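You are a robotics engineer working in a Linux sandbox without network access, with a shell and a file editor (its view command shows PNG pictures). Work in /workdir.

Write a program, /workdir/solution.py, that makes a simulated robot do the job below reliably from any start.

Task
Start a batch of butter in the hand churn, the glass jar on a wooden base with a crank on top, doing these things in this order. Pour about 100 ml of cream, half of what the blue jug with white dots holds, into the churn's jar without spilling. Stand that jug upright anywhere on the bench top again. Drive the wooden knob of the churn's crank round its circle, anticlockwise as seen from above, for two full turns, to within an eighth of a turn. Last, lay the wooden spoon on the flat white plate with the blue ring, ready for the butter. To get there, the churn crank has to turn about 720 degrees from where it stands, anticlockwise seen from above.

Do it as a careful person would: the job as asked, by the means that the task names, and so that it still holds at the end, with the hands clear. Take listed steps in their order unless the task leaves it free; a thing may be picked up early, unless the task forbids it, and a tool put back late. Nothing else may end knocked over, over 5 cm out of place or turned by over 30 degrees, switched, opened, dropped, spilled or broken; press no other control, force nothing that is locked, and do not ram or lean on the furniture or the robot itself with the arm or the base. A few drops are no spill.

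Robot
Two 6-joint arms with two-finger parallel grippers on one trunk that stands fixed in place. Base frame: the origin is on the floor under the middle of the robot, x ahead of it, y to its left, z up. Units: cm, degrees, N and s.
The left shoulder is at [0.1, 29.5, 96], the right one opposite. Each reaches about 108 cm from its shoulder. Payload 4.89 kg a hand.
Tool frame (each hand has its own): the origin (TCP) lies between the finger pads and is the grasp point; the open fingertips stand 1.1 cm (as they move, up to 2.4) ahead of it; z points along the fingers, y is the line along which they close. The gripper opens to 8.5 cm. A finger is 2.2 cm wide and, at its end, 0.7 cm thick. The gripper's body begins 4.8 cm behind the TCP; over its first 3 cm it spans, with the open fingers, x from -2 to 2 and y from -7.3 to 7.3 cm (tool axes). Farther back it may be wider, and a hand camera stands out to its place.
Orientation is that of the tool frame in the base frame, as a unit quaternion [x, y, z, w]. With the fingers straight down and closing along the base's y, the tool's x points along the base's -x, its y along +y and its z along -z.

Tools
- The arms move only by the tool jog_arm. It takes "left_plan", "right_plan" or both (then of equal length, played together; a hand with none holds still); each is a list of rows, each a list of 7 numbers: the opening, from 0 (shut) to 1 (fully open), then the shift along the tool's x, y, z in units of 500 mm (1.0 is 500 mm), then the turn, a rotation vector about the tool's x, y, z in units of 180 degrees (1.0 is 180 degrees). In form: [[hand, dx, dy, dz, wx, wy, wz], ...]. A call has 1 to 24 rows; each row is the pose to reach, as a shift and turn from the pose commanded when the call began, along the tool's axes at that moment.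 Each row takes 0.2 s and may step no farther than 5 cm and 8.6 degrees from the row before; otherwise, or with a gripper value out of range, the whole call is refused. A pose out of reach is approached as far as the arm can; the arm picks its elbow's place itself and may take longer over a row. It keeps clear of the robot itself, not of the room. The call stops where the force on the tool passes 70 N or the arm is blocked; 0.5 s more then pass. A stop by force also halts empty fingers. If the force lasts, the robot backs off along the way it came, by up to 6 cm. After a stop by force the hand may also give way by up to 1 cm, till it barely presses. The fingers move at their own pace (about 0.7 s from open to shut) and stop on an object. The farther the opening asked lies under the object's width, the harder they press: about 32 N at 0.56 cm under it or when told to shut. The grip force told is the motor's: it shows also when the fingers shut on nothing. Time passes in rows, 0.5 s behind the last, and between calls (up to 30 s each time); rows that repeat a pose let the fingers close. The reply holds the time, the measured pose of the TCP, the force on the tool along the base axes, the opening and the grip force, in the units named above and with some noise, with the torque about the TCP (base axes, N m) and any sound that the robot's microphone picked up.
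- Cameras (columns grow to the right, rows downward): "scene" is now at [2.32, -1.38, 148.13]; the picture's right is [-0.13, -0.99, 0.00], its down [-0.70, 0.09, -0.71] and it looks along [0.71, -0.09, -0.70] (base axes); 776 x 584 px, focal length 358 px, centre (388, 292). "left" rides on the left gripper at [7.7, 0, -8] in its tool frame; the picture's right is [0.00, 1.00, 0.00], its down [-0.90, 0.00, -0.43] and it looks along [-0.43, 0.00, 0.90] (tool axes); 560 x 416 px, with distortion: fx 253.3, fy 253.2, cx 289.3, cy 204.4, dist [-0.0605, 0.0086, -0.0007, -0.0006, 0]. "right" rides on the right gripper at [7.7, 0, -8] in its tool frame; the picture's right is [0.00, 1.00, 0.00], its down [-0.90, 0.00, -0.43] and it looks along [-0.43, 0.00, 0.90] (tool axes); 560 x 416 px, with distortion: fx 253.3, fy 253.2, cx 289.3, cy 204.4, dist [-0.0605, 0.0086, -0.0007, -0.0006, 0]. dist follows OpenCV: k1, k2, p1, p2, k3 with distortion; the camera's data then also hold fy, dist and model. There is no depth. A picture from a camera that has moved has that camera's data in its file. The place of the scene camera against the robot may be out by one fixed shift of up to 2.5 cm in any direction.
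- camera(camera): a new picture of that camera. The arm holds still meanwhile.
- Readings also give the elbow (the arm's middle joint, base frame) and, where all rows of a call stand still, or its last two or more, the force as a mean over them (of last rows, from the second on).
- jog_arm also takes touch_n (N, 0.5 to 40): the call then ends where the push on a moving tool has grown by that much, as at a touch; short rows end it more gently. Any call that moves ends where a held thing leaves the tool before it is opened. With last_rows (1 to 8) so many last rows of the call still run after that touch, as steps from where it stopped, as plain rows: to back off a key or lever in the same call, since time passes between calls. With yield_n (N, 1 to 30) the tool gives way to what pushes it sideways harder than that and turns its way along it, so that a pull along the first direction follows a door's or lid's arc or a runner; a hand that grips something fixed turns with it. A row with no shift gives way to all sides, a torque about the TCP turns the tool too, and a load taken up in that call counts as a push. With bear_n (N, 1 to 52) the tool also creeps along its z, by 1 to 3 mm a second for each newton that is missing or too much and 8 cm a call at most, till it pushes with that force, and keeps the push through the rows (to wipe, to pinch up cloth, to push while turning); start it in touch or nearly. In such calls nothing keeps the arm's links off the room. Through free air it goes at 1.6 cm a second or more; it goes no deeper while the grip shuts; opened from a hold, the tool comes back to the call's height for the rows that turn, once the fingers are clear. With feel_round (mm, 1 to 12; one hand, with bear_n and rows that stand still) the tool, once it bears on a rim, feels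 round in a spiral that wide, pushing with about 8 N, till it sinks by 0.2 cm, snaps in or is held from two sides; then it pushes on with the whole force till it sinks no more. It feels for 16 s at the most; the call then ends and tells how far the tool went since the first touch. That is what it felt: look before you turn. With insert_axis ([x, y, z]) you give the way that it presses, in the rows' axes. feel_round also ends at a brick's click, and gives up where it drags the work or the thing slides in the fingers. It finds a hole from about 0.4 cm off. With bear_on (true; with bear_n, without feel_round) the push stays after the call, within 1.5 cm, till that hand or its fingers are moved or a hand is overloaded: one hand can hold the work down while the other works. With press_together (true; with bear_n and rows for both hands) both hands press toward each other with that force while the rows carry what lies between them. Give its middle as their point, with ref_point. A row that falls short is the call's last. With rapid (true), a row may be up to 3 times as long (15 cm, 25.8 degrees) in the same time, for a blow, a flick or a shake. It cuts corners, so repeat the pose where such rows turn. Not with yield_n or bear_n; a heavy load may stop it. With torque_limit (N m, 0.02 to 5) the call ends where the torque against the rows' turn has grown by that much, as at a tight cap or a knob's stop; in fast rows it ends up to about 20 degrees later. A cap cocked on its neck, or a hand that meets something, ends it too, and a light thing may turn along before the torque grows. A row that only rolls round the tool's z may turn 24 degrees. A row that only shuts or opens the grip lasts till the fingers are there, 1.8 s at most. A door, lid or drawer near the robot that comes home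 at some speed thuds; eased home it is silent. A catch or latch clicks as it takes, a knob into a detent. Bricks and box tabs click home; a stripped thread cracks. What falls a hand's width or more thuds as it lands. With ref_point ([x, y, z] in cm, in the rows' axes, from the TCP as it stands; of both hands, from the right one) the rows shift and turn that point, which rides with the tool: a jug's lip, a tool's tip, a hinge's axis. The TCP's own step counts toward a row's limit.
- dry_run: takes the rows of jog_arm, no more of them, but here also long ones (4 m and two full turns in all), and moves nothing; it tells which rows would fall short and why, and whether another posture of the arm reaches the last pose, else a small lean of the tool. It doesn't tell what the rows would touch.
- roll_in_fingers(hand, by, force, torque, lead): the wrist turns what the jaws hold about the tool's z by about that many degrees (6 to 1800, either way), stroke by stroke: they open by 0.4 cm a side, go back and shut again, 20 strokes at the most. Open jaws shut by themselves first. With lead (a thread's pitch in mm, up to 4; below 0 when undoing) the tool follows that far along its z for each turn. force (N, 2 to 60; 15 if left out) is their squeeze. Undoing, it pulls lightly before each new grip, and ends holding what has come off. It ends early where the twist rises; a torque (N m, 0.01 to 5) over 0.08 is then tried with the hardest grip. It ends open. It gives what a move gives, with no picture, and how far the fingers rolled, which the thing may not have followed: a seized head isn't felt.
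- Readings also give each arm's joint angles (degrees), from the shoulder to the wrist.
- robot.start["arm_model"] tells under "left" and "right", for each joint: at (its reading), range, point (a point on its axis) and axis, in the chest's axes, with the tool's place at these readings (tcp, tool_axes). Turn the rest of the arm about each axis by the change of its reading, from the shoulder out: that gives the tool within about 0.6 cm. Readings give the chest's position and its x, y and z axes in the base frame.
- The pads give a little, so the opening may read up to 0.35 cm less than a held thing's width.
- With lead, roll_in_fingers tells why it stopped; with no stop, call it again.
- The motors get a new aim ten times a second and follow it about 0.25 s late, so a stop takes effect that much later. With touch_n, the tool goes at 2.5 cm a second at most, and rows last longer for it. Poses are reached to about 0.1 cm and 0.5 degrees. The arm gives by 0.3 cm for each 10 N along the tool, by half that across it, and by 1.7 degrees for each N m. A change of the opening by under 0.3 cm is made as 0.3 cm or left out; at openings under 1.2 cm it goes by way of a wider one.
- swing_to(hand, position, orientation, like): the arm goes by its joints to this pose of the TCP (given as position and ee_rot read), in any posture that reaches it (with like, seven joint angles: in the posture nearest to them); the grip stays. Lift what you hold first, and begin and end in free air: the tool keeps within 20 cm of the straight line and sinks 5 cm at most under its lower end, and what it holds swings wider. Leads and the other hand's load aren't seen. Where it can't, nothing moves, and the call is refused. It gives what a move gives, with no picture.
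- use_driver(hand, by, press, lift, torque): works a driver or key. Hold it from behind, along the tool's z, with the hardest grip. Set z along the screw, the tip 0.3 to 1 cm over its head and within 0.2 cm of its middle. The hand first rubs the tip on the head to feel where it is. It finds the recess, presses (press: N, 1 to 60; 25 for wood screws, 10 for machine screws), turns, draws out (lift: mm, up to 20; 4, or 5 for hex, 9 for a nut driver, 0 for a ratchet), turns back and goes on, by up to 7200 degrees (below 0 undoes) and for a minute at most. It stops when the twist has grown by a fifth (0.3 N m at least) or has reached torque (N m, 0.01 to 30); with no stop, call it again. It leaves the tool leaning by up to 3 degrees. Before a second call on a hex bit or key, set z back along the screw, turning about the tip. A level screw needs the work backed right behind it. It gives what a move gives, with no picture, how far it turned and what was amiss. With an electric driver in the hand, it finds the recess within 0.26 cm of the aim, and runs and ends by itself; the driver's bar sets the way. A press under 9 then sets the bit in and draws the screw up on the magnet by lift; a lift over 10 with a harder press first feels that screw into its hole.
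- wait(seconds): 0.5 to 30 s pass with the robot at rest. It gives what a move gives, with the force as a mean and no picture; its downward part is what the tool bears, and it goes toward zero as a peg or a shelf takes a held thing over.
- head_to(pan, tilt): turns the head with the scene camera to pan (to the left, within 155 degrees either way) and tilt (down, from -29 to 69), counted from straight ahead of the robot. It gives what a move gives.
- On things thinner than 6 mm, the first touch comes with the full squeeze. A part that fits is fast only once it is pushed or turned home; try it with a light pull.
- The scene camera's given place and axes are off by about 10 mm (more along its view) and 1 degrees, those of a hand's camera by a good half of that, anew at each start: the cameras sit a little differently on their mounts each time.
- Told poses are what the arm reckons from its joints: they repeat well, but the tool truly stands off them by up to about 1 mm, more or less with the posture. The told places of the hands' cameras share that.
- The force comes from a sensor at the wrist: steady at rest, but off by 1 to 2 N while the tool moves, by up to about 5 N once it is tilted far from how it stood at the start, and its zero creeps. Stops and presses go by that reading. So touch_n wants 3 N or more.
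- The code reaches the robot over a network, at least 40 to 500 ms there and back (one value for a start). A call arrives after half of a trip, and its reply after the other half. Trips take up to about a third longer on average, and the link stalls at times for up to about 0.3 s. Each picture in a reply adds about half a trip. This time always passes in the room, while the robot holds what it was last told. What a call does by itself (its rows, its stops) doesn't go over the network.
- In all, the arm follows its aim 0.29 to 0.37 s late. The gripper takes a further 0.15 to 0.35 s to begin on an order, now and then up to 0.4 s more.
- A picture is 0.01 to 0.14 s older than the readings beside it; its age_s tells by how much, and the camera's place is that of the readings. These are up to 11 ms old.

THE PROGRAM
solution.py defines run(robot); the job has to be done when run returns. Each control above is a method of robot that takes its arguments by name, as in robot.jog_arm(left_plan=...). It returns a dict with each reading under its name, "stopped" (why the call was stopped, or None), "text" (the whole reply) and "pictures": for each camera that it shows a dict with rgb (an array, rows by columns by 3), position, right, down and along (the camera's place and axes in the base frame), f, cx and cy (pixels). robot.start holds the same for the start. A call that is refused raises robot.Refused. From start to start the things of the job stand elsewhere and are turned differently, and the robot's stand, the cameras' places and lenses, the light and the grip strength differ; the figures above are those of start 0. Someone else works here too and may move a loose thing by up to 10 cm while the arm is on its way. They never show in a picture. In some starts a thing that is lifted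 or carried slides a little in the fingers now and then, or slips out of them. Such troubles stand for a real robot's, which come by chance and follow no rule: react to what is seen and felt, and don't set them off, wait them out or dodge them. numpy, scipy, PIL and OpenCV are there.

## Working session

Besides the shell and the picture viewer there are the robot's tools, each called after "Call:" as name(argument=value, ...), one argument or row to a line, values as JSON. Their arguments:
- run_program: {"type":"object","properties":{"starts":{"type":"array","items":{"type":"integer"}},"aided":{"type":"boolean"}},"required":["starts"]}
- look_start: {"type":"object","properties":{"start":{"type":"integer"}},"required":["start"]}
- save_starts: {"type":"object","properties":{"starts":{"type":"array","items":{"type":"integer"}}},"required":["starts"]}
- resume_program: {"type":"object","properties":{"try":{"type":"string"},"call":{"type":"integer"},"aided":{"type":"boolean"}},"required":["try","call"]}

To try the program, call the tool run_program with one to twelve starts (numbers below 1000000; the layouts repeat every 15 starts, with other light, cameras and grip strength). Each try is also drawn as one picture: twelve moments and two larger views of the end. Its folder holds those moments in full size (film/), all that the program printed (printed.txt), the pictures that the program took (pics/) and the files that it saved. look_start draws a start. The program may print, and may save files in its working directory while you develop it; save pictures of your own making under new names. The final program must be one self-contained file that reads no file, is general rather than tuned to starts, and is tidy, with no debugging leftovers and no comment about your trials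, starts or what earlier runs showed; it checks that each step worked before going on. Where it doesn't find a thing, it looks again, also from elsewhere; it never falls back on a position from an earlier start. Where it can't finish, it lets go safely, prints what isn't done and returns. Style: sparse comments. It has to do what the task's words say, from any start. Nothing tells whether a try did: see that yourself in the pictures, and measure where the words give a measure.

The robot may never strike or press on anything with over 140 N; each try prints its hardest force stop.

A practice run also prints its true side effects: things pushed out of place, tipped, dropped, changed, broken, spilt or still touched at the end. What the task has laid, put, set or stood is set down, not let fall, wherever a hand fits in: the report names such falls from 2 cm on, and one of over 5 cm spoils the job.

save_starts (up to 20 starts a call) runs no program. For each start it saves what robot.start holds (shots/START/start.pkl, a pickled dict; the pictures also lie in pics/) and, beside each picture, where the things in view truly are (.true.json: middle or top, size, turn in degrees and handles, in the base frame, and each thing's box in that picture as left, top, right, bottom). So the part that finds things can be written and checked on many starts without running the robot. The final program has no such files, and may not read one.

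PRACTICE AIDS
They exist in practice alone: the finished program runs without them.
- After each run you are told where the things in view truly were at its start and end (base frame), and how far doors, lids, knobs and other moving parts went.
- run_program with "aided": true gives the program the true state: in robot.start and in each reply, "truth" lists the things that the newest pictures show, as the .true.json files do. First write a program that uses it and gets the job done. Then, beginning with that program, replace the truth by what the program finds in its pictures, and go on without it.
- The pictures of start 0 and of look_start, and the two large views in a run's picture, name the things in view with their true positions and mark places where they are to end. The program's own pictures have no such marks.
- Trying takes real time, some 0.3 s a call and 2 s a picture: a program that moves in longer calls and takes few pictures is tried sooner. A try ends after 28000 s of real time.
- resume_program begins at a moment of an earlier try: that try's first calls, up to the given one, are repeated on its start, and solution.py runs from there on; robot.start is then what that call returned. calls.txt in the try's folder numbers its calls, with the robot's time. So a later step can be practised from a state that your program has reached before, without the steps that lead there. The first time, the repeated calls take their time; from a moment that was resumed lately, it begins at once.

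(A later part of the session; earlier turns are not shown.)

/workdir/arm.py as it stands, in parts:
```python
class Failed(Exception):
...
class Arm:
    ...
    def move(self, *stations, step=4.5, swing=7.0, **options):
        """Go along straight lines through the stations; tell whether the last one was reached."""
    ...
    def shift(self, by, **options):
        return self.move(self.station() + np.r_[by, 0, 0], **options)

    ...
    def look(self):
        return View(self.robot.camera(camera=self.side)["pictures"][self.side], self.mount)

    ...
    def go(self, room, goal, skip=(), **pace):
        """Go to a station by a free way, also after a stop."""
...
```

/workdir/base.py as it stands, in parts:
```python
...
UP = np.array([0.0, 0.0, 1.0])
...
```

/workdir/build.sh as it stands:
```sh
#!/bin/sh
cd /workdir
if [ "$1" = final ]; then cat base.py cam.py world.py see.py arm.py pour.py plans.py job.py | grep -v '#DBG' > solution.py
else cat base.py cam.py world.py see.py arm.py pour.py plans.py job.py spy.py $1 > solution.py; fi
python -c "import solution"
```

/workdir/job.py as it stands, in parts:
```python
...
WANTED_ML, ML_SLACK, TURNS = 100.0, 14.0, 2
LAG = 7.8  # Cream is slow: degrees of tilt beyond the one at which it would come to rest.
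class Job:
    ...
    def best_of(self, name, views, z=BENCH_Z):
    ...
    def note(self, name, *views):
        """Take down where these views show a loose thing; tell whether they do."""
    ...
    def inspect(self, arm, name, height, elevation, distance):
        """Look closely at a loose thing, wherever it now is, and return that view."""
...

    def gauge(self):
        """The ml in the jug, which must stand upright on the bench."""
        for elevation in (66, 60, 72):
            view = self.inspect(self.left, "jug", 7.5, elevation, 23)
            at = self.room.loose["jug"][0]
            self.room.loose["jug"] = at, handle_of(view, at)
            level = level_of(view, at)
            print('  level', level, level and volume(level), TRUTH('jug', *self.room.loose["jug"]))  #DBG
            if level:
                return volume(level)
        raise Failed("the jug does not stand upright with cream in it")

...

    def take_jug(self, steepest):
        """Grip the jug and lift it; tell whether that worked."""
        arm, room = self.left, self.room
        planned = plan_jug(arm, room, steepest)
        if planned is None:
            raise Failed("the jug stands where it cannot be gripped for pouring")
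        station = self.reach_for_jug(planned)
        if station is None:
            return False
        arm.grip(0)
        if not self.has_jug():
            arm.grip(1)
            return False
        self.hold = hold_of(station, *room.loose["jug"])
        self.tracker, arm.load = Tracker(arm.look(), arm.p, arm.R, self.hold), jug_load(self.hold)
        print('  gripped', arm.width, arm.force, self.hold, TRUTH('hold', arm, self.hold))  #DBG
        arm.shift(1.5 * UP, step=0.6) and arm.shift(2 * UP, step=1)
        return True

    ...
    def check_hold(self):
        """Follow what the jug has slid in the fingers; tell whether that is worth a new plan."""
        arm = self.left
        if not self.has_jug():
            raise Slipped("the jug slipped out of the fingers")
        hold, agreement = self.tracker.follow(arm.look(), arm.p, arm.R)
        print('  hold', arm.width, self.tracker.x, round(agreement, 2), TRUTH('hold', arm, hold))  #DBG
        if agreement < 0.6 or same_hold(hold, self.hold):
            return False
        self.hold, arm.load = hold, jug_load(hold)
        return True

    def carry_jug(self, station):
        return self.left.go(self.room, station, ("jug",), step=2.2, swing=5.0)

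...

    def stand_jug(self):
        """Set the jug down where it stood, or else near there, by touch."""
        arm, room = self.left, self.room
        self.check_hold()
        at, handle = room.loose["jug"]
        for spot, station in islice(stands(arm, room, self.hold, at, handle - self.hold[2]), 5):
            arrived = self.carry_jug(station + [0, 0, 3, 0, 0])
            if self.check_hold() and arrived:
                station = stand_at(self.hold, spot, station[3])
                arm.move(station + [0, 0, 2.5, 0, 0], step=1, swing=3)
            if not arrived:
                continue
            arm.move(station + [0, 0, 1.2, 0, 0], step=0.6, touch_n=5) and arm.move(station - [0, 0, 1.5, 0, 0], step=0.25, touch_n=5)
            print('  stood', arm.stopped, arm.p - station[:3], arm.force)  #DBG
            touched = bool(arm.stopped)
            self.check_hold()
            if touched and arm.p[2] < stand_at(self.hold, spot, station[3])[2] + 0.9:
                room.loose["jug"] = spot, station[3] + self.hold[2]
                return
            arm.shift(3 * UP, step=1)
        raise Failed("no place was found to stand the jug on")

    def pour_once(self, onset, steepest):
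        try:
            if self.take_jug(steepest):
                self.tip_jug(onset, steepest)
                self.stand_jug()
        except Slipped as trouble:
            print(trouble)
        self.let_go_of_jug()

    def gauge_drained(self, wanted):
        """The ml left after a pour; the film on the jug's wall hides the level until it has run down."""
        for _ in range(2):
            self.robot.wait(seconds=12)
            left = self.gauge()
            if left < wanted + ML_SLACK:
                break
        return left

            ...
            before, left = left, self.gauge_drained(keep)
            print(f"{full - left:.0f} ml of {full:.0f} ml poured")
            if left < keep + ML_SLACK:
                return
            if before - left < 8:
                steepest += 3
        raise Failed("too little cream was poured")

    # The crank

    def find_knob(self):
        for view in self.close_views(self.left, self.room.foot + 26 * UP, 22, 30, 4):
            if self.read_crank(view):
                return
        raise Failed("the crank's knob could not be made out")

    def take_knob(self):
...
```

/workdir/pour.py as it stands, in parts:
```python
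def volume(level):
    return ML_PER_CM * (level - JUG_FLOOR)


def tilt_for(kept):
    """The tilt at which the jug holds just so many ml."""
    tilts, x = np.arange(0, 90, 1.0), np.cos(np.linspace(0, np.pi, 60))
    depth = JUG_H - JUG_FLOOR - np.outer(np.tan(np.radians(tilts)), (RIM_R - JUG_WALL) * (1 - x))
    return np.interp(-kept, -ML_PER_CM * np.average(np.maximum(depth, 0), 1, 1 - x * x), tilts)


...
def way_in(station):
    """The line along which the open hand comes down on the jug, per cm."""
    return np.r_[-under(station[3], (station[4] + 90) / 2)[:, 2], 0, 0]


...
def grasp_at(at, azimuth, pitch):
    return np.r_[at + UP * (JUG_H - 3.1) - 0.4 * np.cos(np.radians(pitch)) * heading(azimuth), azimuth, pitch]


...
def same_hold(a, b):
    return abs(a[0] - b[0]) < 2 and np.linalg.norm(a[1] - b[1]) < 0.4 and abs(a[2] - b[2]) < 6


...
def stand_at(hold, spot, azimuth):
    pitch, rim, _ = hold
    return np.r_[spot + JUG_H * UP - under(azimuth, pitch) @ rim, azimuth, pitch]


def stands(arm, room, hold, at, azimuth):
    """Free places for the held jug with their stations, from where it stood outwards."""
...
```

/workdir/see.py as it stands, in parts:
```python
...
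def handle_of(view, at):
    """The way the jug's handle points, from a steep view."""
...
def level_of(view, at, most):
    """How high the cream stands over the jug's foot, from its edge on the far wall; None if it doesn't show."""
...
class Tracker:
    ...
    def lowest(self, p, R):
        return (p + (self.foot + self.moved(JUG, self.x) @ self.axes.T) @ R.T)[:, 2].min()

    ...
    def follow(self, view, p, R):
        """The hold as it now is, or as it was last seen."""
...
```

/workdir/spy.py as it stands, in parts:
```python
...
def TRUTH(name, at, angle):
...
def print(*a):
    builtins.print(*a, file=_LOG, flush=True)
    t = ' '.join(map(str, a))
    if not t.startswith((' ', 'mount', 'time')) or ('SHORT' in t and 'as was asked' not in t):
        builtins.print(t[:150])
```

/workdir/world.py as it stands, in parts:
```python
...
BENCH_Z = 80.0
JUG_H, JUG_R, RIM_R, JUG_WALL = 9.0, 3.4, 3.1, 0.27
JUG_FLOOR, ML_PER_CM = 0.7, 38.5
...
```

```bash
cd /workdir && cat arm.py pour.py plans.py spy.py pr.sh dev.py
```

```text
class Failed(Exception):
    pass


class Slipped(Failed):
    pass


class Room:
    """What stands on the bench, for keeping clear of it."""

    def __init__(self, foot, angle):
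        self.foot, self.axes = foot, turn(UP, angle)
        self.crank = None
        self.loose = {}

    def local(self, points):
        return (points - self.foot) @ self.axes

    def knob(self, angle):
        return self.foot + CRANK_R * heading(angle) + KNOB_Z * UP

    def gaps(self, points, radii, skip=()):
        rods, drums = [RODS], [DRUMS]
        if self.crank is None:
            drums.append([[0, 0, CRANK_R + 1.5, KNOB_Z + 3.3]])
        else:
            kx, ky, _ = self.local(self.knob(self.crank))
            rods.append([[0, 0, 24.3, kx, ky, 24.3, 1.2]] + ("knob" not in skip) * [[kx, ky, 26, kx, ky, 31.3, 1.4]])
        for name, (at, angle) in self.loose.items():
            at, d = self.local(at), heading(angle) @ self.axes
            if name in skip:
                continue
            if name == "jug":
                drums.append([[at[0], at[1], JUG_R, JUG_H]])
                rods += [[[*(at + UP * z), *(at + UP * z + 7.5 * d), 1.1]] for z in (4, 7.3)]
            elif name == "plate":
                drums.append([[at[0], at[1], PLATE_R, PLATE_H]])
            else:
                rods.append([[*(at - 12.5 * d), *(at + 12.5 * d), 0.8], [*(at + 9 * d - UP), *(at + 11 * d - UP), 2.2]])
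        x = self.local(points)
        gap = np.minimum(gaps(x, radii, np.vstack(rods), np.vstack(drums)), WALL_X - x[..., 0] - radii)
        return gap if "bench" in skip else np.minimum(gap, x[..., 2] - radii)


def paced(length):
    """Places along a path of this length, at most 1 apart and with soft ends, for each call."""
    calls = int(length // 22) + 1
    rows = int(np.ceil(length / calls + 1e-9)) + 2
    speed = np.minimum(np.minimum(np.arange(1, rows + 1), np.arange(rows, 0, -1)), 3)
    return [(k + np.cumsum(speed) / speed.sum()) * length / calls for k in range(calls)]


def through(stations, step, swing):
    """Rows (x, y, z, azimuth, pitch) along the lines between stations, for each call."""
    d = np.diff(stations, axis=0)
    run = np.r_[0, np.cumsum(np.maximum(np.linalg.norm(d[:, :3], axis=1) / step, np.hypot(d[:, 3], d[:, 4]) / swing) + 1e-6)]
    return [np.stack([np.interp(s, run, k) for k in np.transpose(stations)], 1) for s in paced(run[-1])]


def poses(rows):
    rows = np.asarray(rows, float)
    return rows[..., :3], under(rows[..., 3], rows[..., 4])


class Arm:
    """One arm. A station is (x, y, z, azimuth, pitch) of its tool."""

    def __init__(self, robot, side):
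        self.robot, self.side = robot, side
        self.chain = Chain(robot.start["arm_model"][side], np.array(robot.start["chest position"]))
        self.shoulder = self.chain.base * self.chain.mirror
        self.take(robot.start)
        self.opening = min(1.0, self.width / 8.5)
        self.load = np.zeros((0, 4))
        self.mount = np.zeros(6)

    def take(self, reply):
        s = self.side
        self.stopped = reply.get("stopped")
        self.p = np.array(reply[s + "_position"], float)
        self.R = Rot.from_quat(reply[s + "_ee_rot"]).as_matrix()
        self.width = reply[s + "_grip_width"]
        self.force = np.array(reply.get(s + "_mean force", reply[s + "_force"]), float)

    def unwound(self, azimuth, p):
        """The azimuth as the wrist's last joint counts it."""
        ahead = bearing(p - self.shoulder)
        return ahead + wrap(azimuth - ahead)

    def station(self):
        azimuth = self.unwound(bearing(self.R[:, 1]) - 90, self.p)
        return np.r_[self.p, azimuth, np.degrees(np.arctan2(-self.R[2, 2], self.R[:, 2] @ heading(azimuth)))]

    def play(self, P, R, base=None, **options):
        """Go through these poses; tell whether the last one was reached. base is the pose last commanded."""
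        p0, R0 = base or (self.p, self.R)
        rows = np.c_[np.full(len(P), self.opening), (P - p0) @ R0 / 50, Rot.from_matrix(R0.T @ R).as_rotvec() / np.pi]
        reply = self.robot.jog_arm(**{self.side + "_plan": rows.tolist()}, **options)
        self.take(reply)
        off = np.degrees(Rot.from_matrix(self.R.T @ R[-1]).magnitude())
        if self.stopped or np.linalg.norm(self.p - P[-1]) > 0.5 or off > 1.5: print('  SHORT', self.side, reply['time'], self.stopped, self.p, P[-1], off, self.force)  #DBG
        return not self.stopped and np.linalg.norm(self.p - P[-1]) < 1.0 and off < 3

    def move(self, *stations, step=4.5, swing=7.0, **options):
        """Go along straight lines through the stations; tell whether the last one was reached."""
        for rows in through([self.station(), *stations], step, swing):
            P, R = poses(rows)
            lean = Rot.from_matrix(poses(self.station())[1].T @ self.R).as_rotvec()
            fade = np.clip(1 - np.arange(1, len(P) + 1) / max(np.linalg.norm(lean) / 0.02, 1), 0, 1)
            if not self.play(P, R @ Rot.from_rotvec(fade[:, None] * lean).as_matrix(), **options):
                return False
        return True

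    def shift(self, by, **options):
        return self.move(self.station() + np.r_[by, 0, 0], **options)

    def grip(self, opening):
        self.opening = opening
        self.play(np.array([self.p] * 2), np.array([self.R] * 2))

    def look(self):
        return View(self.robot.camera(camera=self.side)["pictures"][self.side], self.mount)

    def margins(self, room, P, R, balls, skip=()):
        """Least gap to the room and least ease of the arm along these poses."""
        ease, q, links = self.chain.ease(P, R)
        if len(q) > 1 and np.abs(np.diff(q, axis=0)).max() > 120:
            return -9.0, -9.0
        gap = min(room.gaps(carried(balls, P, R), balls[:, 3], skip).min(), room.gaps(links, 6.0).min())
        return gap, ease.min()

    def route(self, room, start, goal, balls, skip=()):
        """Stations that lead from start to goal clear of the room, with a load over the bench; or None."""
        ends = [self.margins(room, *poses([s]), balls, skip) for s in (start, goal)]
        want, need = np.minimum(np.min(ends, 0) - 0.25, (2.5, 0))
        ways = [[goal]]
        for back in (0, 12, 25):
            for z in max(start[2], goal[2]) + np.array([0, 4, 9, 15, 22, 30]):
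                a, b = (np.r_[s[:2] - back * unit(s[:2] - self.shoulder[:2]), z, s[3:]] for s in (start, goal))
                flat = np.r_[0, 0, 0, 0, -back]
                ways += [[a, goal], [b, goal], [a, b, goal], [a + flat, b + flat, goal]]
        ways.sort(key=lambda way: np.linalg.norm(np.diff([start, *way], axis=0) * [1, 1, 1, 0.3, 0.3], axis=1).sum())
        if len(self.load):
            front = min(EDGE_X + 8, *room.local(np.array([start, goal])[:, :3])[:, 0]) - 0.1
            ways = [way for way in ways if room.local(np.array(way)[:, :3])[:, 0].min() > front]
        best = (min(want, 0.8), None)
        for way in ways:
            gap, ease = self.margins(room, *poses(np.vstack(through([start, *way], 2.0, 6.0))), balls, skip)
            if ease >= need and gap >= want:
                return way
            if ease >= need and gap > best[0]:
                best = (gap, way)
        return best[1]

    def go(self, room, goal, skip=(), **pace):
        """Go to a station by a free way, also after a stop."""
        for _ in range(3):
            way = self.route(room, self.station(), goal, np.vstack([hand_balls(self.width), self.load]), skip)
            if way is None:
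                return False
            if self.move(*way, **pace):
                return True
            if len(self.load) and self.stopped:
                return False
            self.shift(2 * UP)
        return False

    def viewpoints(self, room, target, elevation, distance):
        """Stations from which the camera sees the target ahead of the fingers, the most natural first."""
        ahead = bearing(target - self.shoulder)
        for lower, farther in ((0, 0), (0, 5), (6, 0), (6, 8), (14, 8)):
            for azimuth in ahead + np.array([0, -15, 15, -30, 30, -50, 50]):
                slope = elevation - lower
                eye = target - under(azimuth, slope)[:, 2] * (distance + farther)
                station = np.r_[eye - under(azimuth, slope + 20) @ EYE, azimuth, slope + 20]
                gap, ease = self.margins(room, *poses([station]), np.vstack([hand_balls(self.width), self.load]))
                if gap > 2.5 and ease > 1:
                    yield station


def volume(level):
    return ML_PER_CM * (level - JUG_FLOOR)


def tilt_for(kept):
    """The tilt at which the jug holds just so many ml."""
    tilts, x = np.arange(0, 90, 1.0), np.cos(np.linspace(0, np.pi, 60))
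    depth = JUG_H - JUG_FLOOR - np.outer(np.tan(np.radians(tilts)), (RIM_R - JUG_WALL) * (1 - x))
    return np.interp(-kept, -ML_PER_CM * np.average(np.maximum(depth, 0), 1, 1 - x * x), tilts)


def jug_load(hold):
    """The held jug as balls in the tool frame. A hold is (the tool's pitch, the rim's middle, the handle's way)."""
    pitch, rim, handle = hold
    balls = jug_balls(handle)
    return np.c_[balls[:, :3] @ under(0, pitch) + rim, balls[:, 3]]


def pour_path(hold, side, azimuth, lip, tilts):
    """Tool poses that tip the jug towards side (from the hand's azimuth) while its foot stays at the height of lip."""
    pitch, rim, _ = hold
    R0 = under(0, pitch)
    R = turn(UP, azimuth) @ turn(heading(side + 90), tilts) @ R0
    rise = JUG_H * np.cos(np.radians(np.minimum(tilts, 80)))
    return lip + UP * rise[:, None] - R @ (rim + heading(side) @ R0 * RIM_R), R


def lip_places(room, way):
    """Places for the lip from which the stream, also where it clings or shoots, falls free into the jar."""
    g = np.arange(-6, 6.1, 1.0)
    spots = np.stack(np.meshgrid(g, g, 0.0), -1).reshape(-1, 3)
    d, across = heading(way), heading(way + 90)
    wet = np.array([-3 * d, 1.2 * across, -1.2 * across, 2.5 * d])
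    inside = JAR_R - 0.5 - np.linalg.norm(spots[:, None] + wet, axis=-1).max(1)
    fall = (spots[:, None] + np.outer([0, 1.2, 2.4], d)) @ room.axes
    free = np.hypot(np.minimum(fall[..., 0], 0), fall[..., 1]).min(1) - 1.5
    margin = np.minimum(inside, free + 0.5)
    return room.foot + spots[margin > 0.9], margin[margin > 0.9]


def plan_pour(arm, room, hold, steepest):
    """The best (score, (side, azimuth, lip)) for this hold."""
    hand = hand_balls(2 * JUG_R)
    balls = np.vstack([hand, jug_load(hold)])
    tilts = np.array([1, 0.8, 0.6, 0.3, 0]) * steepest
    fall = np.array([0.5, 1.5, 3, 4.5, 6])
    options = []
    for side in range(-90, 91, 15):
        P, R = pour_path(hold, side, 0, np.zeros(3), tilts[:3])
        stream = np.outer(0.5 * np.sqrt(fall), heading(side)) - np.outer(fall, UP)
        stream = stream + UP * JUG_H * np.cos(np.radians(tilts[:3, None, None]))
        dry = (np.linalg.norm(carried(hand, P, R)[:, :, None] - stream[:, None], axis=-1) - hand[:, 3, None]).min()
        if dry < 1.0 or abs(wrap(side - hold[2])) < 45:
            continue
        for azimuth in range(-120, 91, 10):
            P, R = pour_path(hold, side, azimuth, np.zeros(3), tilts)
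            lips, wet = lip_places(room, azimuth + side)
            clear = np.repeat([1.5, 2.7, 4.0, 5.5], len(lips))
            lips, wet = np.tile(lips, (4, 1)) + UP * (JAR_TOP + clear[:, None]), np.tile(wet, 4)
            ease = arm.chain.ease(lips[:, None] + P, np.tile(R, (len(lips), 1, 1)))[0].reshape(-1, len(P)).min(1)
            score = 0.4 * min(dry, 2) + np.minimum(wet, 2.2) + 0.5 * np.minimum(ease, 2) - 0.25 * clear - 0.001 * abs(azimuth)
            options += [(s, side, azimuth, lip, P, R) for s, lip in zip(score[ease > 0.2], lips[ease > 0.2])]
    best = (-np.inf, None)
    for score, side, azimuth, lip, P, R in sorted(options, key=lambda o: -o[0])[:1500]:
        if score + 1.5 <= best[0] + 0.05:
            break
        gap, ease = arm.margins(room, P + lip, R, balls, ("jug",))
        if gap > 0.7 and ease > 0 and score + min(gap, 1.5) > best[0]:
            best = (score + min(gap, 1.5), (side, azimuth, lip))
    return best


def way_in(station):
    """The line along which the open hand comes down on the jug, per cm."""
    return np.r_[-under(station[3], (station[4] + 90) / 2)[:, 2], 0, 0]


def plan_grasps(arm, room):
    """Stations for gripping the jug's body clear of its handle, with their scores, the best first."""
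    at, handle = room.loose["jug"]
    hand = hand_balls(8.5)
    loop = jug_balls(handle)[-7:] + [*(at + UP * JUG_H), 0]
    found = []
    for pitch in (40, 50, 60, 68):
        for azimuth in range(-90, 91, 10):
            station = grasp_at(at, azimuth, pitch)
            P, R = poses(station + np.outer([0, 2.5, 5, 8, 12], way_in(station)))
            gap, ease = arm.margins(room, P, R, hand, ("jug",))
            near = (np.linalg.norm(carried(hand, P, R)[:, :, None] - loop[:, :3], axis=-1) - hand[:, 3, None] - loop[:, 3]).min()
            if min(gap, near) > 0.5 and ease > 0:
                in_way = np.clip((80 - abs(wrap(handle - azimuth + 55))) / 30, 0, 1.5)
                found.append((min(gap, 2) + min(near, 1.5) + 0.3 * min(ease, 3) - 0.004 * abs(azimuth + 15) - in_way, station))
    return sorted(found, key=lambda g: -g[0])


def grasp_at(at, azimuth, pitch):
    return np.r_[at + UP * (JUG_H - 3.1) - 0.4 * np.cos(np.radians(pitch)) * heading(azimuth), azimuth, pitch]


def hold_of(station, at, handle):
    p, R = poses(station)
    return station[4], (at + UP * JUG_H - p) @ R, handle - station[3]


def same_hold(a, b):
    return abs(a[0] - b[0]) < 2 and np.linalg.norm(a[1] - b[1]) < 0.4 and abs(a[2] - b[2]) < 6


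def plan_jug(arm, room, steepest):
    """The station of a grip from which the jug can be poured into the jar, or None."""
    best = (-np.inf, None)
    for k, (score, station) in enumerate(plan_grasps(arm, room)[:25]):
        if score + 4.0 < best[0] + 0.05 * k:
            break
        score += plan_pour(arm, room, hold_of(station, *room.loose["jug"]), steepest)[0]
        if score > best[0]:
            best = (score, station)
    return best[1]


def stand_at(hold, spot, azimuth):
    pitch, rim, _ = hold
    return np.r_[spot + JUG_H * UP - under(azimuth, pitch) @ rim, azimuth, pitch]


def stands(arm, room, hold, at, azimuth):
    """Free places for the held jug with their stations, from where it stood outwards."""
    balls = np.vstack([hand_balls(8.5), jug_load(hold)])
    for spot in np.vstack([at] + [at + r * heading(np.arange(0, 360, 45)) for r in (5, 10, 16)]):
        if room.local(spot)[0] < min(EDGE_X + 7, room.local(at)[0] - 0.01):
            continue
        for turned in (0, -20, 20):
            station = stand_at(hold, spot, arm.unwound(azimuth + turned, spot))
            gap, ease = arm.margins(room, *poses(station + np.outer([0, 4], way_in(station))), balls, ("jug", "bench"))
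            if ease > 0 and gap > (-0.6 if turned == 0 and np.allclose(spot, at) else 1.5):
                yield spot, station
                break


def straight_back(station):
    return np.r_[-poses(station)[1][:, 2], 0, 0]


def crank_path(room, azimuth, pitch, angles):
    """Stations of the hand on the knob, which rolls on the outer pad where it moves along the fingers."""
    angles = np.atleast_1d(angles)
    off = np.radians(wrap(angles - azimuth))
    ahead = np.clip(KNOB_R * (np.pi / 2 - np.abs(off)), -0.75, 0.75) - 0.7
    P = room.knob(angles) + 1.1 * UP + np.outer(ahead, heading(azimuth)) - 0.1 * np.outer(np.sin(off), heading(azimuth + 90))
    return np.c_[P, np.tile([azimuth, pitch], (len(P), 1))]


def plan_crank(arm, room):
    """The (azimuth, pitch) of a grip on the knob that can be kept all the way round, or None."""
    best = (-np.inf, None)
    for pitch in (30, 36, 42, 50):
        for azimuth in range(-50, 31, 10):
            circle = crank_path(room, azimuth, pitch, room.crank + np.arange(0, 360, 15.0))
            way = circle[0] + np.outer([0, 4, 8, 12], straight_back(circle[0]))
            gap, ease = np.min([arm.margins(room, *poses(rows), hand_balls(width), ("knob",))
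                                for rows, width in ((circle, 2 * KNOB_R), (way, 8.5))], 0)
            score = min(gap, 2.5) + min(ease, 3) - 0.01 * abs(azimuth + 15) - 0.01 * pitch
            if gap > 0.5 and ease > 0 and score > best[0]:
                best = (score, (azimuth, pitch))
    return best[1]


SPOON_GAP = 3.4
CARRY = 4.6


def pinch_at(arm, spot, azimuth, pitch):
    """The station at which the half-open fingertips just reach down to spot."""
    z = under(azimuth, pitch)[:, 2]
    p = spot - (tip(SPOON_GAP) - 0.4) * z
    p[2] = spot[2] - tip(SPOON_GAP) * z[2] + 1.0 * np.hypot(z[0], z[1])
    return np.r_[p, arm.unwound(azimuth, p), pitch]


def plate_under(at, angle, plate):
    """How high the spoon's middle lies, as a share of the plate's height: on it, leaning on its rim, or beside it."""
    line = at + np.outer(np.linspace(-12, 12, 25), heading(angle))
    over = np.linalg.norm((line - plate)[:, :2], axis=1) < PLATE_R - 1
    return 0.95 if over[12] else 0.55 if over.sum() > 2 else 0.0


def has_spoon(arm):
    return arm.opening == 0 and 0.5 < arm.width < 1.7


def spoon_load(station, at, angle):
    p, R = poses(station)
    along = np.r_[np.arange(-12.5, 8, 1.5), 9, 9, 11, 11, 12.3]
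    across = np.r_[np.zeros(14), -1.4, 1.4, -1.4, 1.4, 0]
    balls = at + np.outer(along, heading(angle)) + np.outer(across, heading(angle + 90)) + 0.7 * UP
    return np.c_[(balls - p) @ R, np.full(len(balls), 0.7)]


def lay_at(arm, pinch, at, spot, azimuth):
    """The station that brings the spoon, pinched while its middle lay at at, to spot."""
    p = spot + turn(UP, azimuth - pinch[3]) @ (pinch[:3] - at)
    return np.r_[p, arm.unwound(azimuth, p), pinch[4]]


def plan_lay(arm, room, pinch, spot):
    """The best (score, station) for laying the pinched spoon's middle at spot."""
    at, angle = room.loose["spoon"]
    balls = np.vstack([hand_balls(SPOON_GAP), spoon_load(pinch, at, angle)])
    best = (-np.inf, None)
    for azimuth in pinch[3] + np.arange(-180, 180, 15):
        station = lay_at(arm, pinch, at, spot, azimuth)
        gap, ease = arm.margins(room, *poses(station + np.outer([-1, 3, 10], [0, 0, 1, 0, 0])), balls, ("spoon", "plate", "bench"))
        score = min(gap, 4) + 0.5 * min(ease, 4) - 0.006 * abs(station[3] - pinch[3]) - 0.004 * abs(station[3])
        if gap > 1 and ease > 0.3 and score > best[0]:
            best = (score, station)
    return best


def plan_spoon(arms, room, spot):
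    """The best (arm, place along the spoon, pinch) for taking the spoon to spot, or None."""
    at, angle = room.loose["spoon"]
    pinches = []
    for arm in arms:
        for along in (1, -2, 4, -5):
            grip = at + along * heading(angle)
            for azimuth in (angle, angle + 180):
                for pitch in (90, 80, 100, 70, 110, 60, 120, 52):
                    pinch = pinch_at(arm, grip, azimuth, pitch)
                    way = poses(pinch + np.outer([0, 4, 9, 14], [0, 0, 1, 0, 0]))
                    gap, ease = arm.margins(room, *way, hand_balls(SPOON_GAP), ("spoon", "bench") + int(at[2] > BENCH_Z) * ("plate",))
                    if gap > 0.6 and ease > 0.3 and room.local(grip)[0] > EDGE_X + 0.5:
                        score = min(gap, 3) + 0.5 * min(ease, 4) - 0.3 * abs(along - 1) - 0.03 * abs(pitch - 85) - 0.004 * abs(pinch[3])
                        pinches.append((score, arm, along, pinch))
    best = (-np.inf, None)
    for score, arm, along, pinch in sorted(pinches, key=lambda p: -p[0]):
        if score + 5.8 < best[0]:
            break
        score += plan_lay(arm, room, pinch, spot)[0]
        if score > best[0]:
            best = (score, (arm, along, pinch))
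    return best[1]


np.set_printoptions(precision=2, suppress=True, linewidth=170, legacy='1.25')
_T = {}


class SPY:
    def __init__(s, r):
        s.r, s.Refused, s.start, s.now = r, r.Refused, r.start, 0
        if 'pictures' not in s.start or len(s.start['pictures']) < 3:
            s.start = dict(s.start); s.start['pictures'] = {c: r.camera(camera=c)['pictures'][c] for c in ('left', 'right', 'scene')}
        s.keep(r.start)

    def keep(s, reply):
        s.now = reply.get('time', s.now)
        for t in reply.get('truth') or []:
            _T[t['name']] = t
        return reply

    def __getattr__(s, name):
        return lambda **k: s.keep(getattr(s.r, name)(**k))


def TRUTH(name, at, angle):
    key = {'churn': 'churn jar', 'jug': 'coffee bean jug', 'hold': 'coffee bean jug', 'plate': 'plate', 'spoon': 'butter spoon', 'crank': 'churn crank'}[name]
    if key not in _T or angle is None:
        return ''
    t = _T[key]
    c = np.array(t['centre'], float)
    if name == 'crank':
        return f"TRUE now {t['now']}"
    if name == 'hold':
        c = c - 2.38 * heading(t['yaw']) + 4.5 * UP
        return f"TRUE rim {(c - at.p) @ at.R} tilt {t['tilt']} handle {t['yaw'] - at.station()[3]:.0f}"
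    if name == 'jug':
        c = c - 2.38 * heading(t['yaw'])
    return f"ERR {(at - c)[:2]} {wrap(angle - t['yaw']):.1f} z {t['foot_top_z'][0]} tilt {t['tilt']}"


def PICK(job, steps):
    return steps


import builtins, atexit
_LOG = open('log.txt', 'w')
def print(*a):
    builtins.print(*a, file=_LOG, flush=True)
    t = ' '.join(map(str, a))
    if not t.startswith((' ', 'mount', 'time')) or ('SHORT' in t and 'as was asked' not in t):
        builtins.print(t[:150])
#!/bin/sh
sed 's/stopped in row \([0-9]*\) ([a-z]* hand): the force on the tool changed by as much as was asked; the commanded pose now lies on the row.s line, as far along as the tool got/TOUCH/' /workdir/runs/$1*$2/log.txt | grep -v 'SHORT.*TOUCH' | cut -c1-220
import json,pickle,glob,os
exec(open('base.py').read()+open('cam.py').read()+open('world.py').read()+open('see.py').read()+open('arm.py').read()+open('pour.py').read()+open('plans.py').read())
from mont import mont
np.set_printoptions(precision=2,suppress=True,linewidth=170)
def loadpic(f):
    f=f.replace('.png','').replace('.json','')
    p=json.load(open(f+'.json')); p['rgb']=cv2.imread(f+'.png')[:,:,::-1].copy(); return p
def load(f):
    p=loadpic(f); v=View(p); v.raw=p["rgb"]; return v
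def crop(v,P,half,scale,curves=(),grid=False):
    u,w=v.project(P); x0,y0=int(u-half),int(w-half)
    M=np.array([[scale,0,-x0*scale],[0,scale,-y0*scale]],float)
    im=cv2.warpAffine(v.raw[:,:,::-1],M,(2*half*scale,2*half*scale),flags=cv2.INTER_CUBIC)
    for c in curves:
        for q in v.project(c).reshape(-1,2):
            cv2.circle(im,(int(round((q[0]-x0)*scale)),int(round((q[1]-y0)*scale))),1,(0,255,255),-1)
    if grid:
        for k in range(0,2*half):
            if (x0+k)%20==0: cv2.line(im,(k*scale,0),(k*scale,8),(0,255,0),1); cv2.putText(im,str(x0+k),(k*scale-12,22),0,0.4,(0,255,0))
            if (y0+k)%20==0: cv2.line(im,(0,k*scale),(8,k*scale),(0,255,0),1); cv2.putText(im,str(y0+k),(10,k*scale+4),0,0.4,(0,255,0))
    return im
def circle(c,r,n=40):
    a=np.linspace(0,2*np.pi,n,endpoint=False); return np.array(c)+r*np.c_[np.cos(a),np.sin(a),0*a]
def tri(vs,uvs):
    A=np.zeros((3,3));b=np.zeros(3)
    for v,uv in zip(vs,uvs):
        d=v.rays([uv])[0];M=np.eye(3)-np.outer(d,d);A+=M;b+=M@v.c
    return np.linalg.solve(A,b)
def draw(v,O,P=None,half=None,scale=2):
    if P is None: x0=y0=0; size=(v.raw.shape[1]*scale,v.raw.shape[0]*scale)
    else:
        u,w=v.project(P); x0,y0=int(u-half),int(w-half); size=(2*half*scale,)*2
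    M=np.array([[scale,0,-x0*scale],[0,scale,-y0*scale]],float)
    im=cv2.warpAffine(np.ascontiguousarray(v.raw[:,:,::-1]),M,size,flags=cv2.INTER_CUBIC)
    for o in O:
        for p,n in zip(o[1],o[2]):
            a=(p-[x0,y0])*scale
            if np.abs(a).max()>1e4: continue
            cv2.circle(im,tuple(np.round(a).astype(int).tolist()),1,(0,255,255),-1)
            cv2.line(im,tuple(np.round(a+3*n).astype(int).tolist()),tuple(np.round(a+6*n).astype(int).tolist()),(0,255,0),1)
    return im
class Fake:
    def __init__(s,n): s.start=pickle.load(open(f'shots/{n}/start.pkl','rb'))
def truth(s):
    T={}
    for c in ('scene','left','right'): T.update({t['name']:t for t in json.load(open(f'shots/{s}/pics/000_{c}.true.json'))['things']})
    room=Room(np.array([*T['churn jar']['centre'][:2],80.]),0.); room.crank=-90.
    for n,k in (('jug','coffee bean jug'),('plate','plate'),('spoon','butter spoon')):
        t=T[k]; room.loose[n]=(np.array([*t['centre'][:2],80.])-(n=='jug')*2.38*heading(t['yaw']),t['yaw'])
    return room
```

```bash
cd /workdir && python - <<'EOF'
s=open('job.py').read()
def rep(a,b):
    global s
    assert s.count(a)==1,(s.count(a),a)
    s=s.replace(a,b)
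i=s.index('    def gauge(self):'); j=s.index('    def take_jug(')
s=s[:i]+'''    def find_jug(self, elevation=66):
        view = self.inspect(self.left, "jug", 7.5, elevation, 23)
        at = self.room.loose["jug"][0]
        self.room.loose["jug"] = at, handle_of(view, at)
        return view

    def gauge(self, most):
        """The ml in the jug, which must stand upright on the bench and cannot hold more than most."""
        for elevation in (66, 60, 72, 66):
            view = self.find_jug(elevation)
            level = level_of(view, self.room.loose["jug"][0], min(JUG_FLOOR + most / ML_PER_CM + 0.3, JUG_H - 0.45))
            print('  level', level, level and volume(level), TRUTH('jug', *self.room.loose["jug"]))  #DBG
            if level:
                return volume(level)
            self.robot.wait(seconds=8)
        raise Failed("the jug does not stand upright with cream in it")

    def reach_for_jug(self, station):
        """Bring the open fingers round the jug, looking on the way; None if it isn't where it was."""
        arm, room = self.left, self.room
        planned = room.loose["jug"][0]
        if not arm.go(room, station + 12 * way_in(station)):
            return None
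        for back in (6, 0):
            if not self.note("jug", arm.look()) or np.linalg.norm(room.loose["jug"][0] - planned) > 1.2:
                return None
            station = grasp_at(room.loose["jug"][0], *station[3:])
            if not arm.move(station + back * way_in(station), step=1.0, touch_n=7):
                return None
        found = self.best_of("jug", [arm.look()])
        return station if found and np.linalg.norm((found[0] - room.loose["jug"][0])[:2]) < 1.0 else None

'''+s[j:]
rep('''        hold, agreement = self.tracker.follow(arm.look(), arm.p, arm.R)
        print('  hold', arm.width, self.tracker.x, round(agreement, 2), TRUTH('hold', arm, hold))  #DBG
        if agreement < 0.6 or same_hold(hold, self.hold):
''','''        hold = self.tracker.follow(arm.look(), arm.p, arm.R)
        print('  hold', arm.width, self.tracker.x, round(self.tracker.agreement, 2), TRUTH('hold', arm, hold))  #DBG
        if same_hold(hold, self.hold):
''')
i=s.index('    def stand_jug(self):'); j=s.index('    def pour_once(')
s=s[:i]+'''    def lower_jug(self, spot, azimuth):
        """Lower the jug from over spot until it touches; tell whether that is the bench."""
        arm, tracker = self.left, self.tracker
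        station = stand_at(self.hold, spot, azimuth)
        if not tracker.sure or arm.move(station + [0, 0, 1.2, 0, 0], step=0.6, swing=3, touch_n=5):
            arm.move(station - [0, 0, 1.5, 0, 0], step=0.25, swing=3, touch_n=5)
        print('  stood', arm.stopped, arm.p - station[:3], arm.force)  #DBG
        touched = bool(arm.stopped)
        self.check_hold()
        print('  lowest', tracker.lowest(arm.p, arm.R))  #DBG
        return touched and (not tracker.sure or tracker.lowest(arm.p, arm.R) < BENCH_Z + 0.55)

    def stand_jug(self):
        """Set the jug down where it stood, or else near there, by touch."""
        arm, room = self.left, self.room
        self.check_hold()
        at, handle = room.loose["jug"]
        for spot, station in islice(stands(arm, room, self.hold, at, handle - self.hold[2]), 5):
            for _ in range(3):
                over = stand_at(self.hold, spot, station[3]) + [0, 0, 3 if self.tracker.sure else 5.5, 0, 0]
                arrived = self.carry_jug(over)
                if not self.check_hold():
                    break
            if arrived and self.lower_jug(spot, station[3]):
                room.loose["jug"] = spot, station[3] + self.hold[2]
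                return
            arm.shift(3 * UP, step=1)
        raise Failed("no place was found to stand the jug on")

'''+s[j:]
i=s.index('    def gauge_drained('); j=s.index('    # The crank')
s=s[:i]+'''    def gauge_drained(self, most, wanted):
        """The ml left after a pour; the film on the jug's wall hides the level until it has run down."""
        for _ in range(2):
            self.robot.wait(seconds=12)
            left = self.gauge(most)
            if left < wanted + ML_SLACK:
                break
        return left

    def pour_cream(self):
        full = left = self.gauge(np.inf)
        keep = full - (WANTED_ML + full / 2) / 2
        steepest = tilt_for(keep) + LAG
        for _ in range(9):
            self.wet = False
            self.pour_once(tilt_for(left), steepest)
            if not self.wet:
                self.find_jug()
                continue
            before, left = left, self.gauge_drained(left, keep)
            print(f"{full - left:.0f} ml of {full:.0f} ml poured")
            if left < keep + ML_SLACK:
                return
            if before - left < 8:
                steepest += 3
        raise Failed("too little cream was poured")

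'''+s[j:]
open('job.py','w').write(s)
EOF
./build.sh && echo built
```

```text
built
```

Call:
run_program(
  starts=[5,10,11,12,13,14],
  aided=true,
)

```text
start 5: the program ran to its end; ended at 178 s after 72 calls; force stops 0; side effects: none; picture: runs/018_start5/film.png
truly, at the start (base frame, cm): coffee bean jug middle [86.2, 24.9, 84.5], turned 36.0 degrees; churn jar middle [93.0, 5.0, 89.3], turned -90.0 degrees; dairy bench top [84.0, -37.0, 80.0], turned -90.0 degrees; churn crank middle [93.0, 1.9, 98.8], turned to 0.0 degrees (shut 0.0, open 360.0); butter spoon middle [59.3, 33.8, 80.4], turned 106.0 degrees; plate middle [69.2, -33.9, 81.2], turned -119.0 degrees
truly, at the end (base frame, cm): coffee bean jug middle [86.3, 24.6, 84.5], turned 30.0 degrees; churn jar middle [93.0, 5.0, 89.3], turned -90.0 degrees; dairy bench top [84.0, -37.0, 80.0], turned -90.0 degrees; churn crank middle [92.7, 1.9, 98.8], turned to 715.1 degrees (shut 0.0, open 360.0); butter spoon middle [69.2, -33.1, 82.8], turned 106.0 degrees; plate middle [69.2, -33.9, 81.2], turned -119.0 degrees; separator cock middle [80.3, 54.6, 112.2], turned to 0.0 degrees (shut 0.0, open 90.0)
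truly, parts that move: churn crank turns from 0 (shut) to 360 (open) degrees: 0 at the start, 0 to 715.1 on the way, 715.1 at the end; separator crank turns from 0 (shut) to 360 (open) degrees: 0 at the start, 0 to 0 on the way, 0 at the end; separator cock turns from 0 (shut) to 90 (open) degrees: 0 at the start, 0 to 0 on the way, 0 at the end; first dairy drawer slides from 0 (shut) to 374 (open) mm: -0 at the start, -0 to -0 on the way, -0 at the end; second dairy drawer slides from 0 (shut) to 374 (open) mm: -0 at the start, -0 to -0 on the way, -0 at the end; cheese press lever turns from 0 (shut) to 108 (open) degrees: -0 at the start, -0 to -0 on the way, -0 at the end; third dairy drawer slides from 0 (shut) to 374 (open) mm: 0 at the start, 0 to 0 on the way, 0 at the end
88 ml of 205 ml poured
crank turned by 715 degrees
spoon 67.9 cm from the middle of the plate
spoon 0.5 cm from the middle of the plate

start 10: the program ran to its end; ended at 215 s after 89 calls; force stops 0; side effects: none; picture: runs/018_start10/film.png
truly, at the start (base frame, cm): coffee bean jug middle [50.8, 38.2, 84.5], turned -130.0 degrees; churn jar middle [83.0, 5.0, 89.3], turned -90.0 degrees; dairy bench top [74.0, -37.0, 80.0], turned -90.0 degrees; churn crank middle [83.0, 1.9, 98.8], turned to 0.0 degrees (shut 0.0, open 360.0); butter spoon middle [57.2, 1.8, 80.4], turned -9.0 degrees; plate middle [62.3, -23.9, 81.2], turned -119.0 degrees
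truly, at the end (base frame, cm): coffee bean jug middle [51.0, 38.0, 84.5], turned -126.0 degrees; churn jar middle [83.0, 5.0, 89.3], turned -90.0 degrees; dairy bench top [74.0, -37.0, 80.0], turned -90.0 degrees; churn crank middle [82.8, 1.9, 98.8], turned to 715.6 degrees (shut 0.0, open 360.0); butter spoon middle [62.0, -23.6, 82.8], turned -10.0 degrees; plate middle [62.3, -23.9, 81.2], turned -118.0 degrees; separator cock middle [70.3, 54.6, 112.2], turned to 0.0 degrees (shut 0.0, open 90.0); incubator knob middle [71.7, -67.0, 107.5], turned to 0.0 degrees (shut 0.0, open 200.0)
truly, parts that move: churn crank turns from 0 (shut) to 360 (open) degrees: 0 at the start, 0 to 715.6 on the way, 715.6 at the end; incubator knob turns from 0 (shut) to 200 (open) degrees: 0 at the start, 0 to 0 on the way, 0 at the end; separator crank turns from 0 (shut) to 360 (open) degrees: 0 at the start, 0 to 0 on the way, 0 at the end; separator cock turns from 0 (shut) to 90 (open) degrees: 0 at the start, 0 to 0 on the way, 0 at the end; first dairy drawer slides from 0 (shut) to 374 (open) mm: -0 at the start, -0 to -0 on the way, -0 at the end; second dairy drawer slides from 0 (shut) to 374 (open) mm: -0 at the start, -0 to -0 on the way, -0 at the end; cheese press lever turns from 0 (shut) to 108 (open) degrees: -0 at the start, -0 to -0 on the way, -0 at the end
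98 ml of 199 ml poured
crank turned by 716 degrees
spoon 25.8 cm from the middle of the plate
  SHORT right 172.7 stopped in row 7 (right hand): the held thing left the tool; the commanded pose is now the measured one [58.14  1.58 86.7 ] [58.11
spoon 25.7 cm from the middle of the plate
spoon 0.3 cm from the middle of the plate

start 11: the program ran to its end; ended at 211 s after 74 calls; force stops 0; side effects: none; picture: runs/018_start11/film.png
truly, at the start (base frame, cm): coffee bean jug middle [54.6, 37.2, 84.5], turned 69.0 degrees; churn jar middle [88.0, 15.0, 89.3], turned -90.0 degrees; dairy bench top [79.0, -27.0, 80.0], turned -90.0 degrees; churn crank middle [88.0, 11.9, 98.8], turned to 0.0 degrees (shut 0.0, open 360.0); butter spoon middle [71.5, 21.9, 80.4], turned 79.0 degrees; plate middle [62.9, -15.8, 81.2], turned 126.0 degrees
truly, at the end (base frame, cm): coffee bean jug middle [55.2, 37.7, 84.5], turned 63.0 degrees; churn jar middle [88.0, 15.0, 89.3], turned -90.0 degrees; dairy bench top [79.0, -27.0, 80.0], turned -90.0 degrees; churn crank middle [87.9, 11.9, 98.8], turned to 717.6 degrees (shut 0.0, open 360.0); butter spoon middle [62.8, -15.2, 82.8], turned 79.0 degrees; plate middle [62.9, -15.8, 81.2], turned 126.0 degrees; separator cock middle [75.3, 64.6, 112.2], turned to 0.0 degrees (shut 0.0, open 90.0); incubator knob middle [76.7, -57.0, 107.5], turned to 0.0 degrees (shut 0.0, open 200.0)
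truly, parts that move: churn crank turns from 0 (shut) to 360 (open) degrees: 0 at the start, -0.1 to 717.6 on the way, 717.6 at the end; incubator knob turns from 0 (shut) to 200 (open) degrees: 0 at the start, 0 to 0 on the way, 0 at the end; separator crank turns from 0 (shut) to 360 (open) degrees: 0 at the start, 0 to 0 on the way, 0 at the end; separator cock turns from 0 (shut) to 90 (open) degrees: 0 at the start, 0 to 0 on the way, 0 at the end; first dairy drawer slides from 0 (shut) to 374 (open) mm: -0 at the start, -0 to -0 on the way, -0 at the end; second dairy drawer slides from 0 (shut) to 374 (open) mm: -0 at the start, -0 to -0 on the way, -0 at the end; cheese press lever turns from 0 (shut) to 108 (open) degrees: -0 at the start, -0 to -0 on the way, -0 at the end
112 ml of 198 ml poured
crank turned by 717 degrees
spoon 38.2 cm from the middle of the plate
spoon 0.4 cm from the middle of the plate

start 12: the program ran to its end; ended at 154 s after 54 calls; force stops 0; side effects: none; picture: runs/018_start12/film.png
truly, at the start (base frame, cm): coffee bean jug middle [64.1, 4.4, 84.5], turned -169.0 degrees; churn jar middle [83.0, 10.0, 89.3], turned -90.0 degrees; dairy bench top [74.0, -32.0, 80.0], turned -90.0 degrees; churn crank middle [83.0, 6.9, 98.8], turned to 0.0 degrees (shut 0.0, open 360.0); butter spoon middle [70.5, 27.8, 80.4], turned 93.0 degrees; plate middle [68.7, -26.7, 81.2], turned 72.0 degrees
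truly, at the end (base frame, cm): coffee bean jug middle [64.1, 4.5, 84.5], turned -168.0 degrees; churn jar middle [83.0, 10.0, 89.3], turned -90.0 degrees; dairy bench top [74.0, -32.0, 80.0], turned -90.0 degrees; churn crank middle [82.9, 6.9, 98.8], turned to 719.0 degrees (shut 0.0, open 360.0); butter spoon middle [70.5, 27.8, 80.4], turned 93.0 degrees; plate middle [68.7, -26.7, 81.2], turned 72.0 degrees; separator cock middle [70.3, 59.6, 112.2], turned to 0.0 degrees (shut 0.0, open 90.0)
truly, parts that move: churn crank turns from 0 (shut) to 360 (open) degrees: 0 at the start, -0.1 to 719 on the way, 719 at the end; incubator knob turns from 0 (shut) to 200 (open) degrees: 0 at the start, 0 to 0 on the way, 0 at the end; separator crank turns from 0 (shut) to 360 (open) degrees: 0 at the start, 0 to 0 on the way, 0 at the end; separator cock turns from 0 (shut) to 90 (open) degrees: 0 at the start, 0 to 0 on the way, 0 at the end; second dairy drawer slides from 0 (shut) to 374 (open) mm: -0 at the start, -0 to -0 on the way, -0 at the end; cheese press lever turns from 0 (shut) to 108 (open) degrees: -0 at the start, -0 to -0 on the way, -0 at the end
93 ml of 196 ml poured
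crank turned by 719 degrees
spoon 25.6 cm from the middle of the plate
Stopped: the spoon cannot be brought to the plate. Not done: laying the spoon on the plate.

start 13: the program ran to its end; ended at 182 s after 71 calls; force stops 0; side effects: none; picture: runs/018_start13/film.png
truly, at the start (base frame, cm): coffee bean jug middle [78.0, 25.9, 84.5], turned 10.0 degrees; churn jar middle [93.0, 10.0, 89.3], turned -90.0 degrees; dairy bench top [84.0, -32.0, 80.0], turned -90.0 degrees; churn crank middle [93.0, 6.9, 98.8], turned to 0.0 degrees (shut 0.0, open 360.0); butter spoon middle [63.0, 12.3, 80.4], turned 0.0 degrees; plate middle [70.0, -14.0, 81.2], turned -102.0 degrees
truly, at the end (base frame, cm): coffee bean jug middle [78.0, 26.0, 84.5], turned 13.0 degrees; churn jar middle [93.0, 10.0, 89.3], turned -90.0 degrees; dairy bench top [84.0, -32.0, 80.0], turned -90.0 degrees; churn crank middle [93.0, 6.9, 98.8], turned to 719.7 degrees (shut 0.0, open 360.0); butter spoon middle [69.8, -13.8, 82.8], turned 0.0 degrees; plate middle [70.0, -14.0, 81.2], turned -102.0 degrees
truly, parts that move: churn crank turns from 0 (shut) to 360 (open) degrees: 0 at the start, 0 to 719.7 on the way, 719.7 at the end; separator crank turns from 0 (shut) to 360 (open) degrees: 0 at the start, 0 to 0 on the way, 0 at the end; separator cock turns from 0 (shut) to 90 (open) degrees: 0 at the start, 0 to 0 on the way, 0 at the end; second dairy drawer slides from 0 (shut) to 374 (open) mm: -0 at the start, -0 to -0 on the way, -0 at the end; first dairy drawer slides from 0 (shut) to 374 (open) mm: -0 at the start, -0 to -0 on the way, -0 at the end; cheese press lever turns from 0 (shut) to 108 (open) degrees: -0 at the start, -0 to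 -0 on the way, -0 at the end
93 ml of 198 ml poured
crank turned by 720 degrees
spoon 26.9 cm from the middle of the plate
spoon 0.1 cm from the middle of the plate

start 14: the program ran to its end; ended at 187 s after 75 calls; force stops 0; side effects: none; picture: runs/018_start14/film.png
truly, at the start (base frame, cm): coffee bean jug middle [69.1, 28.4, 84.5], turned -157.0 degrees; churn jar middle [88.0, 5.0, 89.3], turned -90.0 degrees; dairy bench top [79.0, -37.0, 80.0], turned -90.0 degrees; churn crank middle [88.0, 1.9, 98.8], turned to 0.0 degrees (shut 0.0, open 360.0); butter spoon middle [65.0, 9.8, 80.4], turned -7.0 degrees; plate middle [75.4, -24.4, 81.2], turned -84.0 degrees
truly, at the end (base frame, cm): coffee bean jug middle [69.3, 28.2, 84.5], turned -151.0 degrees; churn jar middle [88.0, 5.0, 89.3], turned -90.0 degrees; dairy bench top [79.0, -37.0, 80.0], turned -90.0 degrees; churn crank middle [87.9, 1.9, 98.8], turned to 718.7 degrees (shut 0.0, open 360.0); butter spoon middle [74.7, -23.4, 82.8], turned 69.0 degrees; plate middle [75.4, -24.4, 81.2], turned -84.0 degrees; separator cock middle [75.3, 54.6, 112.2], turned to 0.0 degrees (shut 0.0, open 90.0)
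truly, parts that move: churn crank turns from 0 (shut) to 360 (open) degrees: 0 at the start, -0.1 to 718.7 on the way, 718.7 at the end; separator crank turns from 0 (shut) to 360 (open) degrees: 0 at the start, 0 to 0 on the way, 0 at the end; separator cock turns from 0 (shut) to 90 (open) degrees: 0 at the start, 0 to 0 on the way, 0 at the end; first dairy drawer slides from 0 (shut) to 374 (open) mm: -0 at the start, -0 to -0 on the way, -0 at the end; second dairy drawer slides from 0 (shut) to 374 (open) mm: -0 at the start, -0 to -0 on the way, -0 at the end; cheese press lever turns from 0 (shut) to 108 (open) degrees: -0 at the start, -0 to -0 on the way, -0 at the end
100 ml of 196 ml poured
crank turned by 719 degrees
spoon 35.0 cm from the middle of the plate
spoon 1.1 cm from the middle of the plate
```

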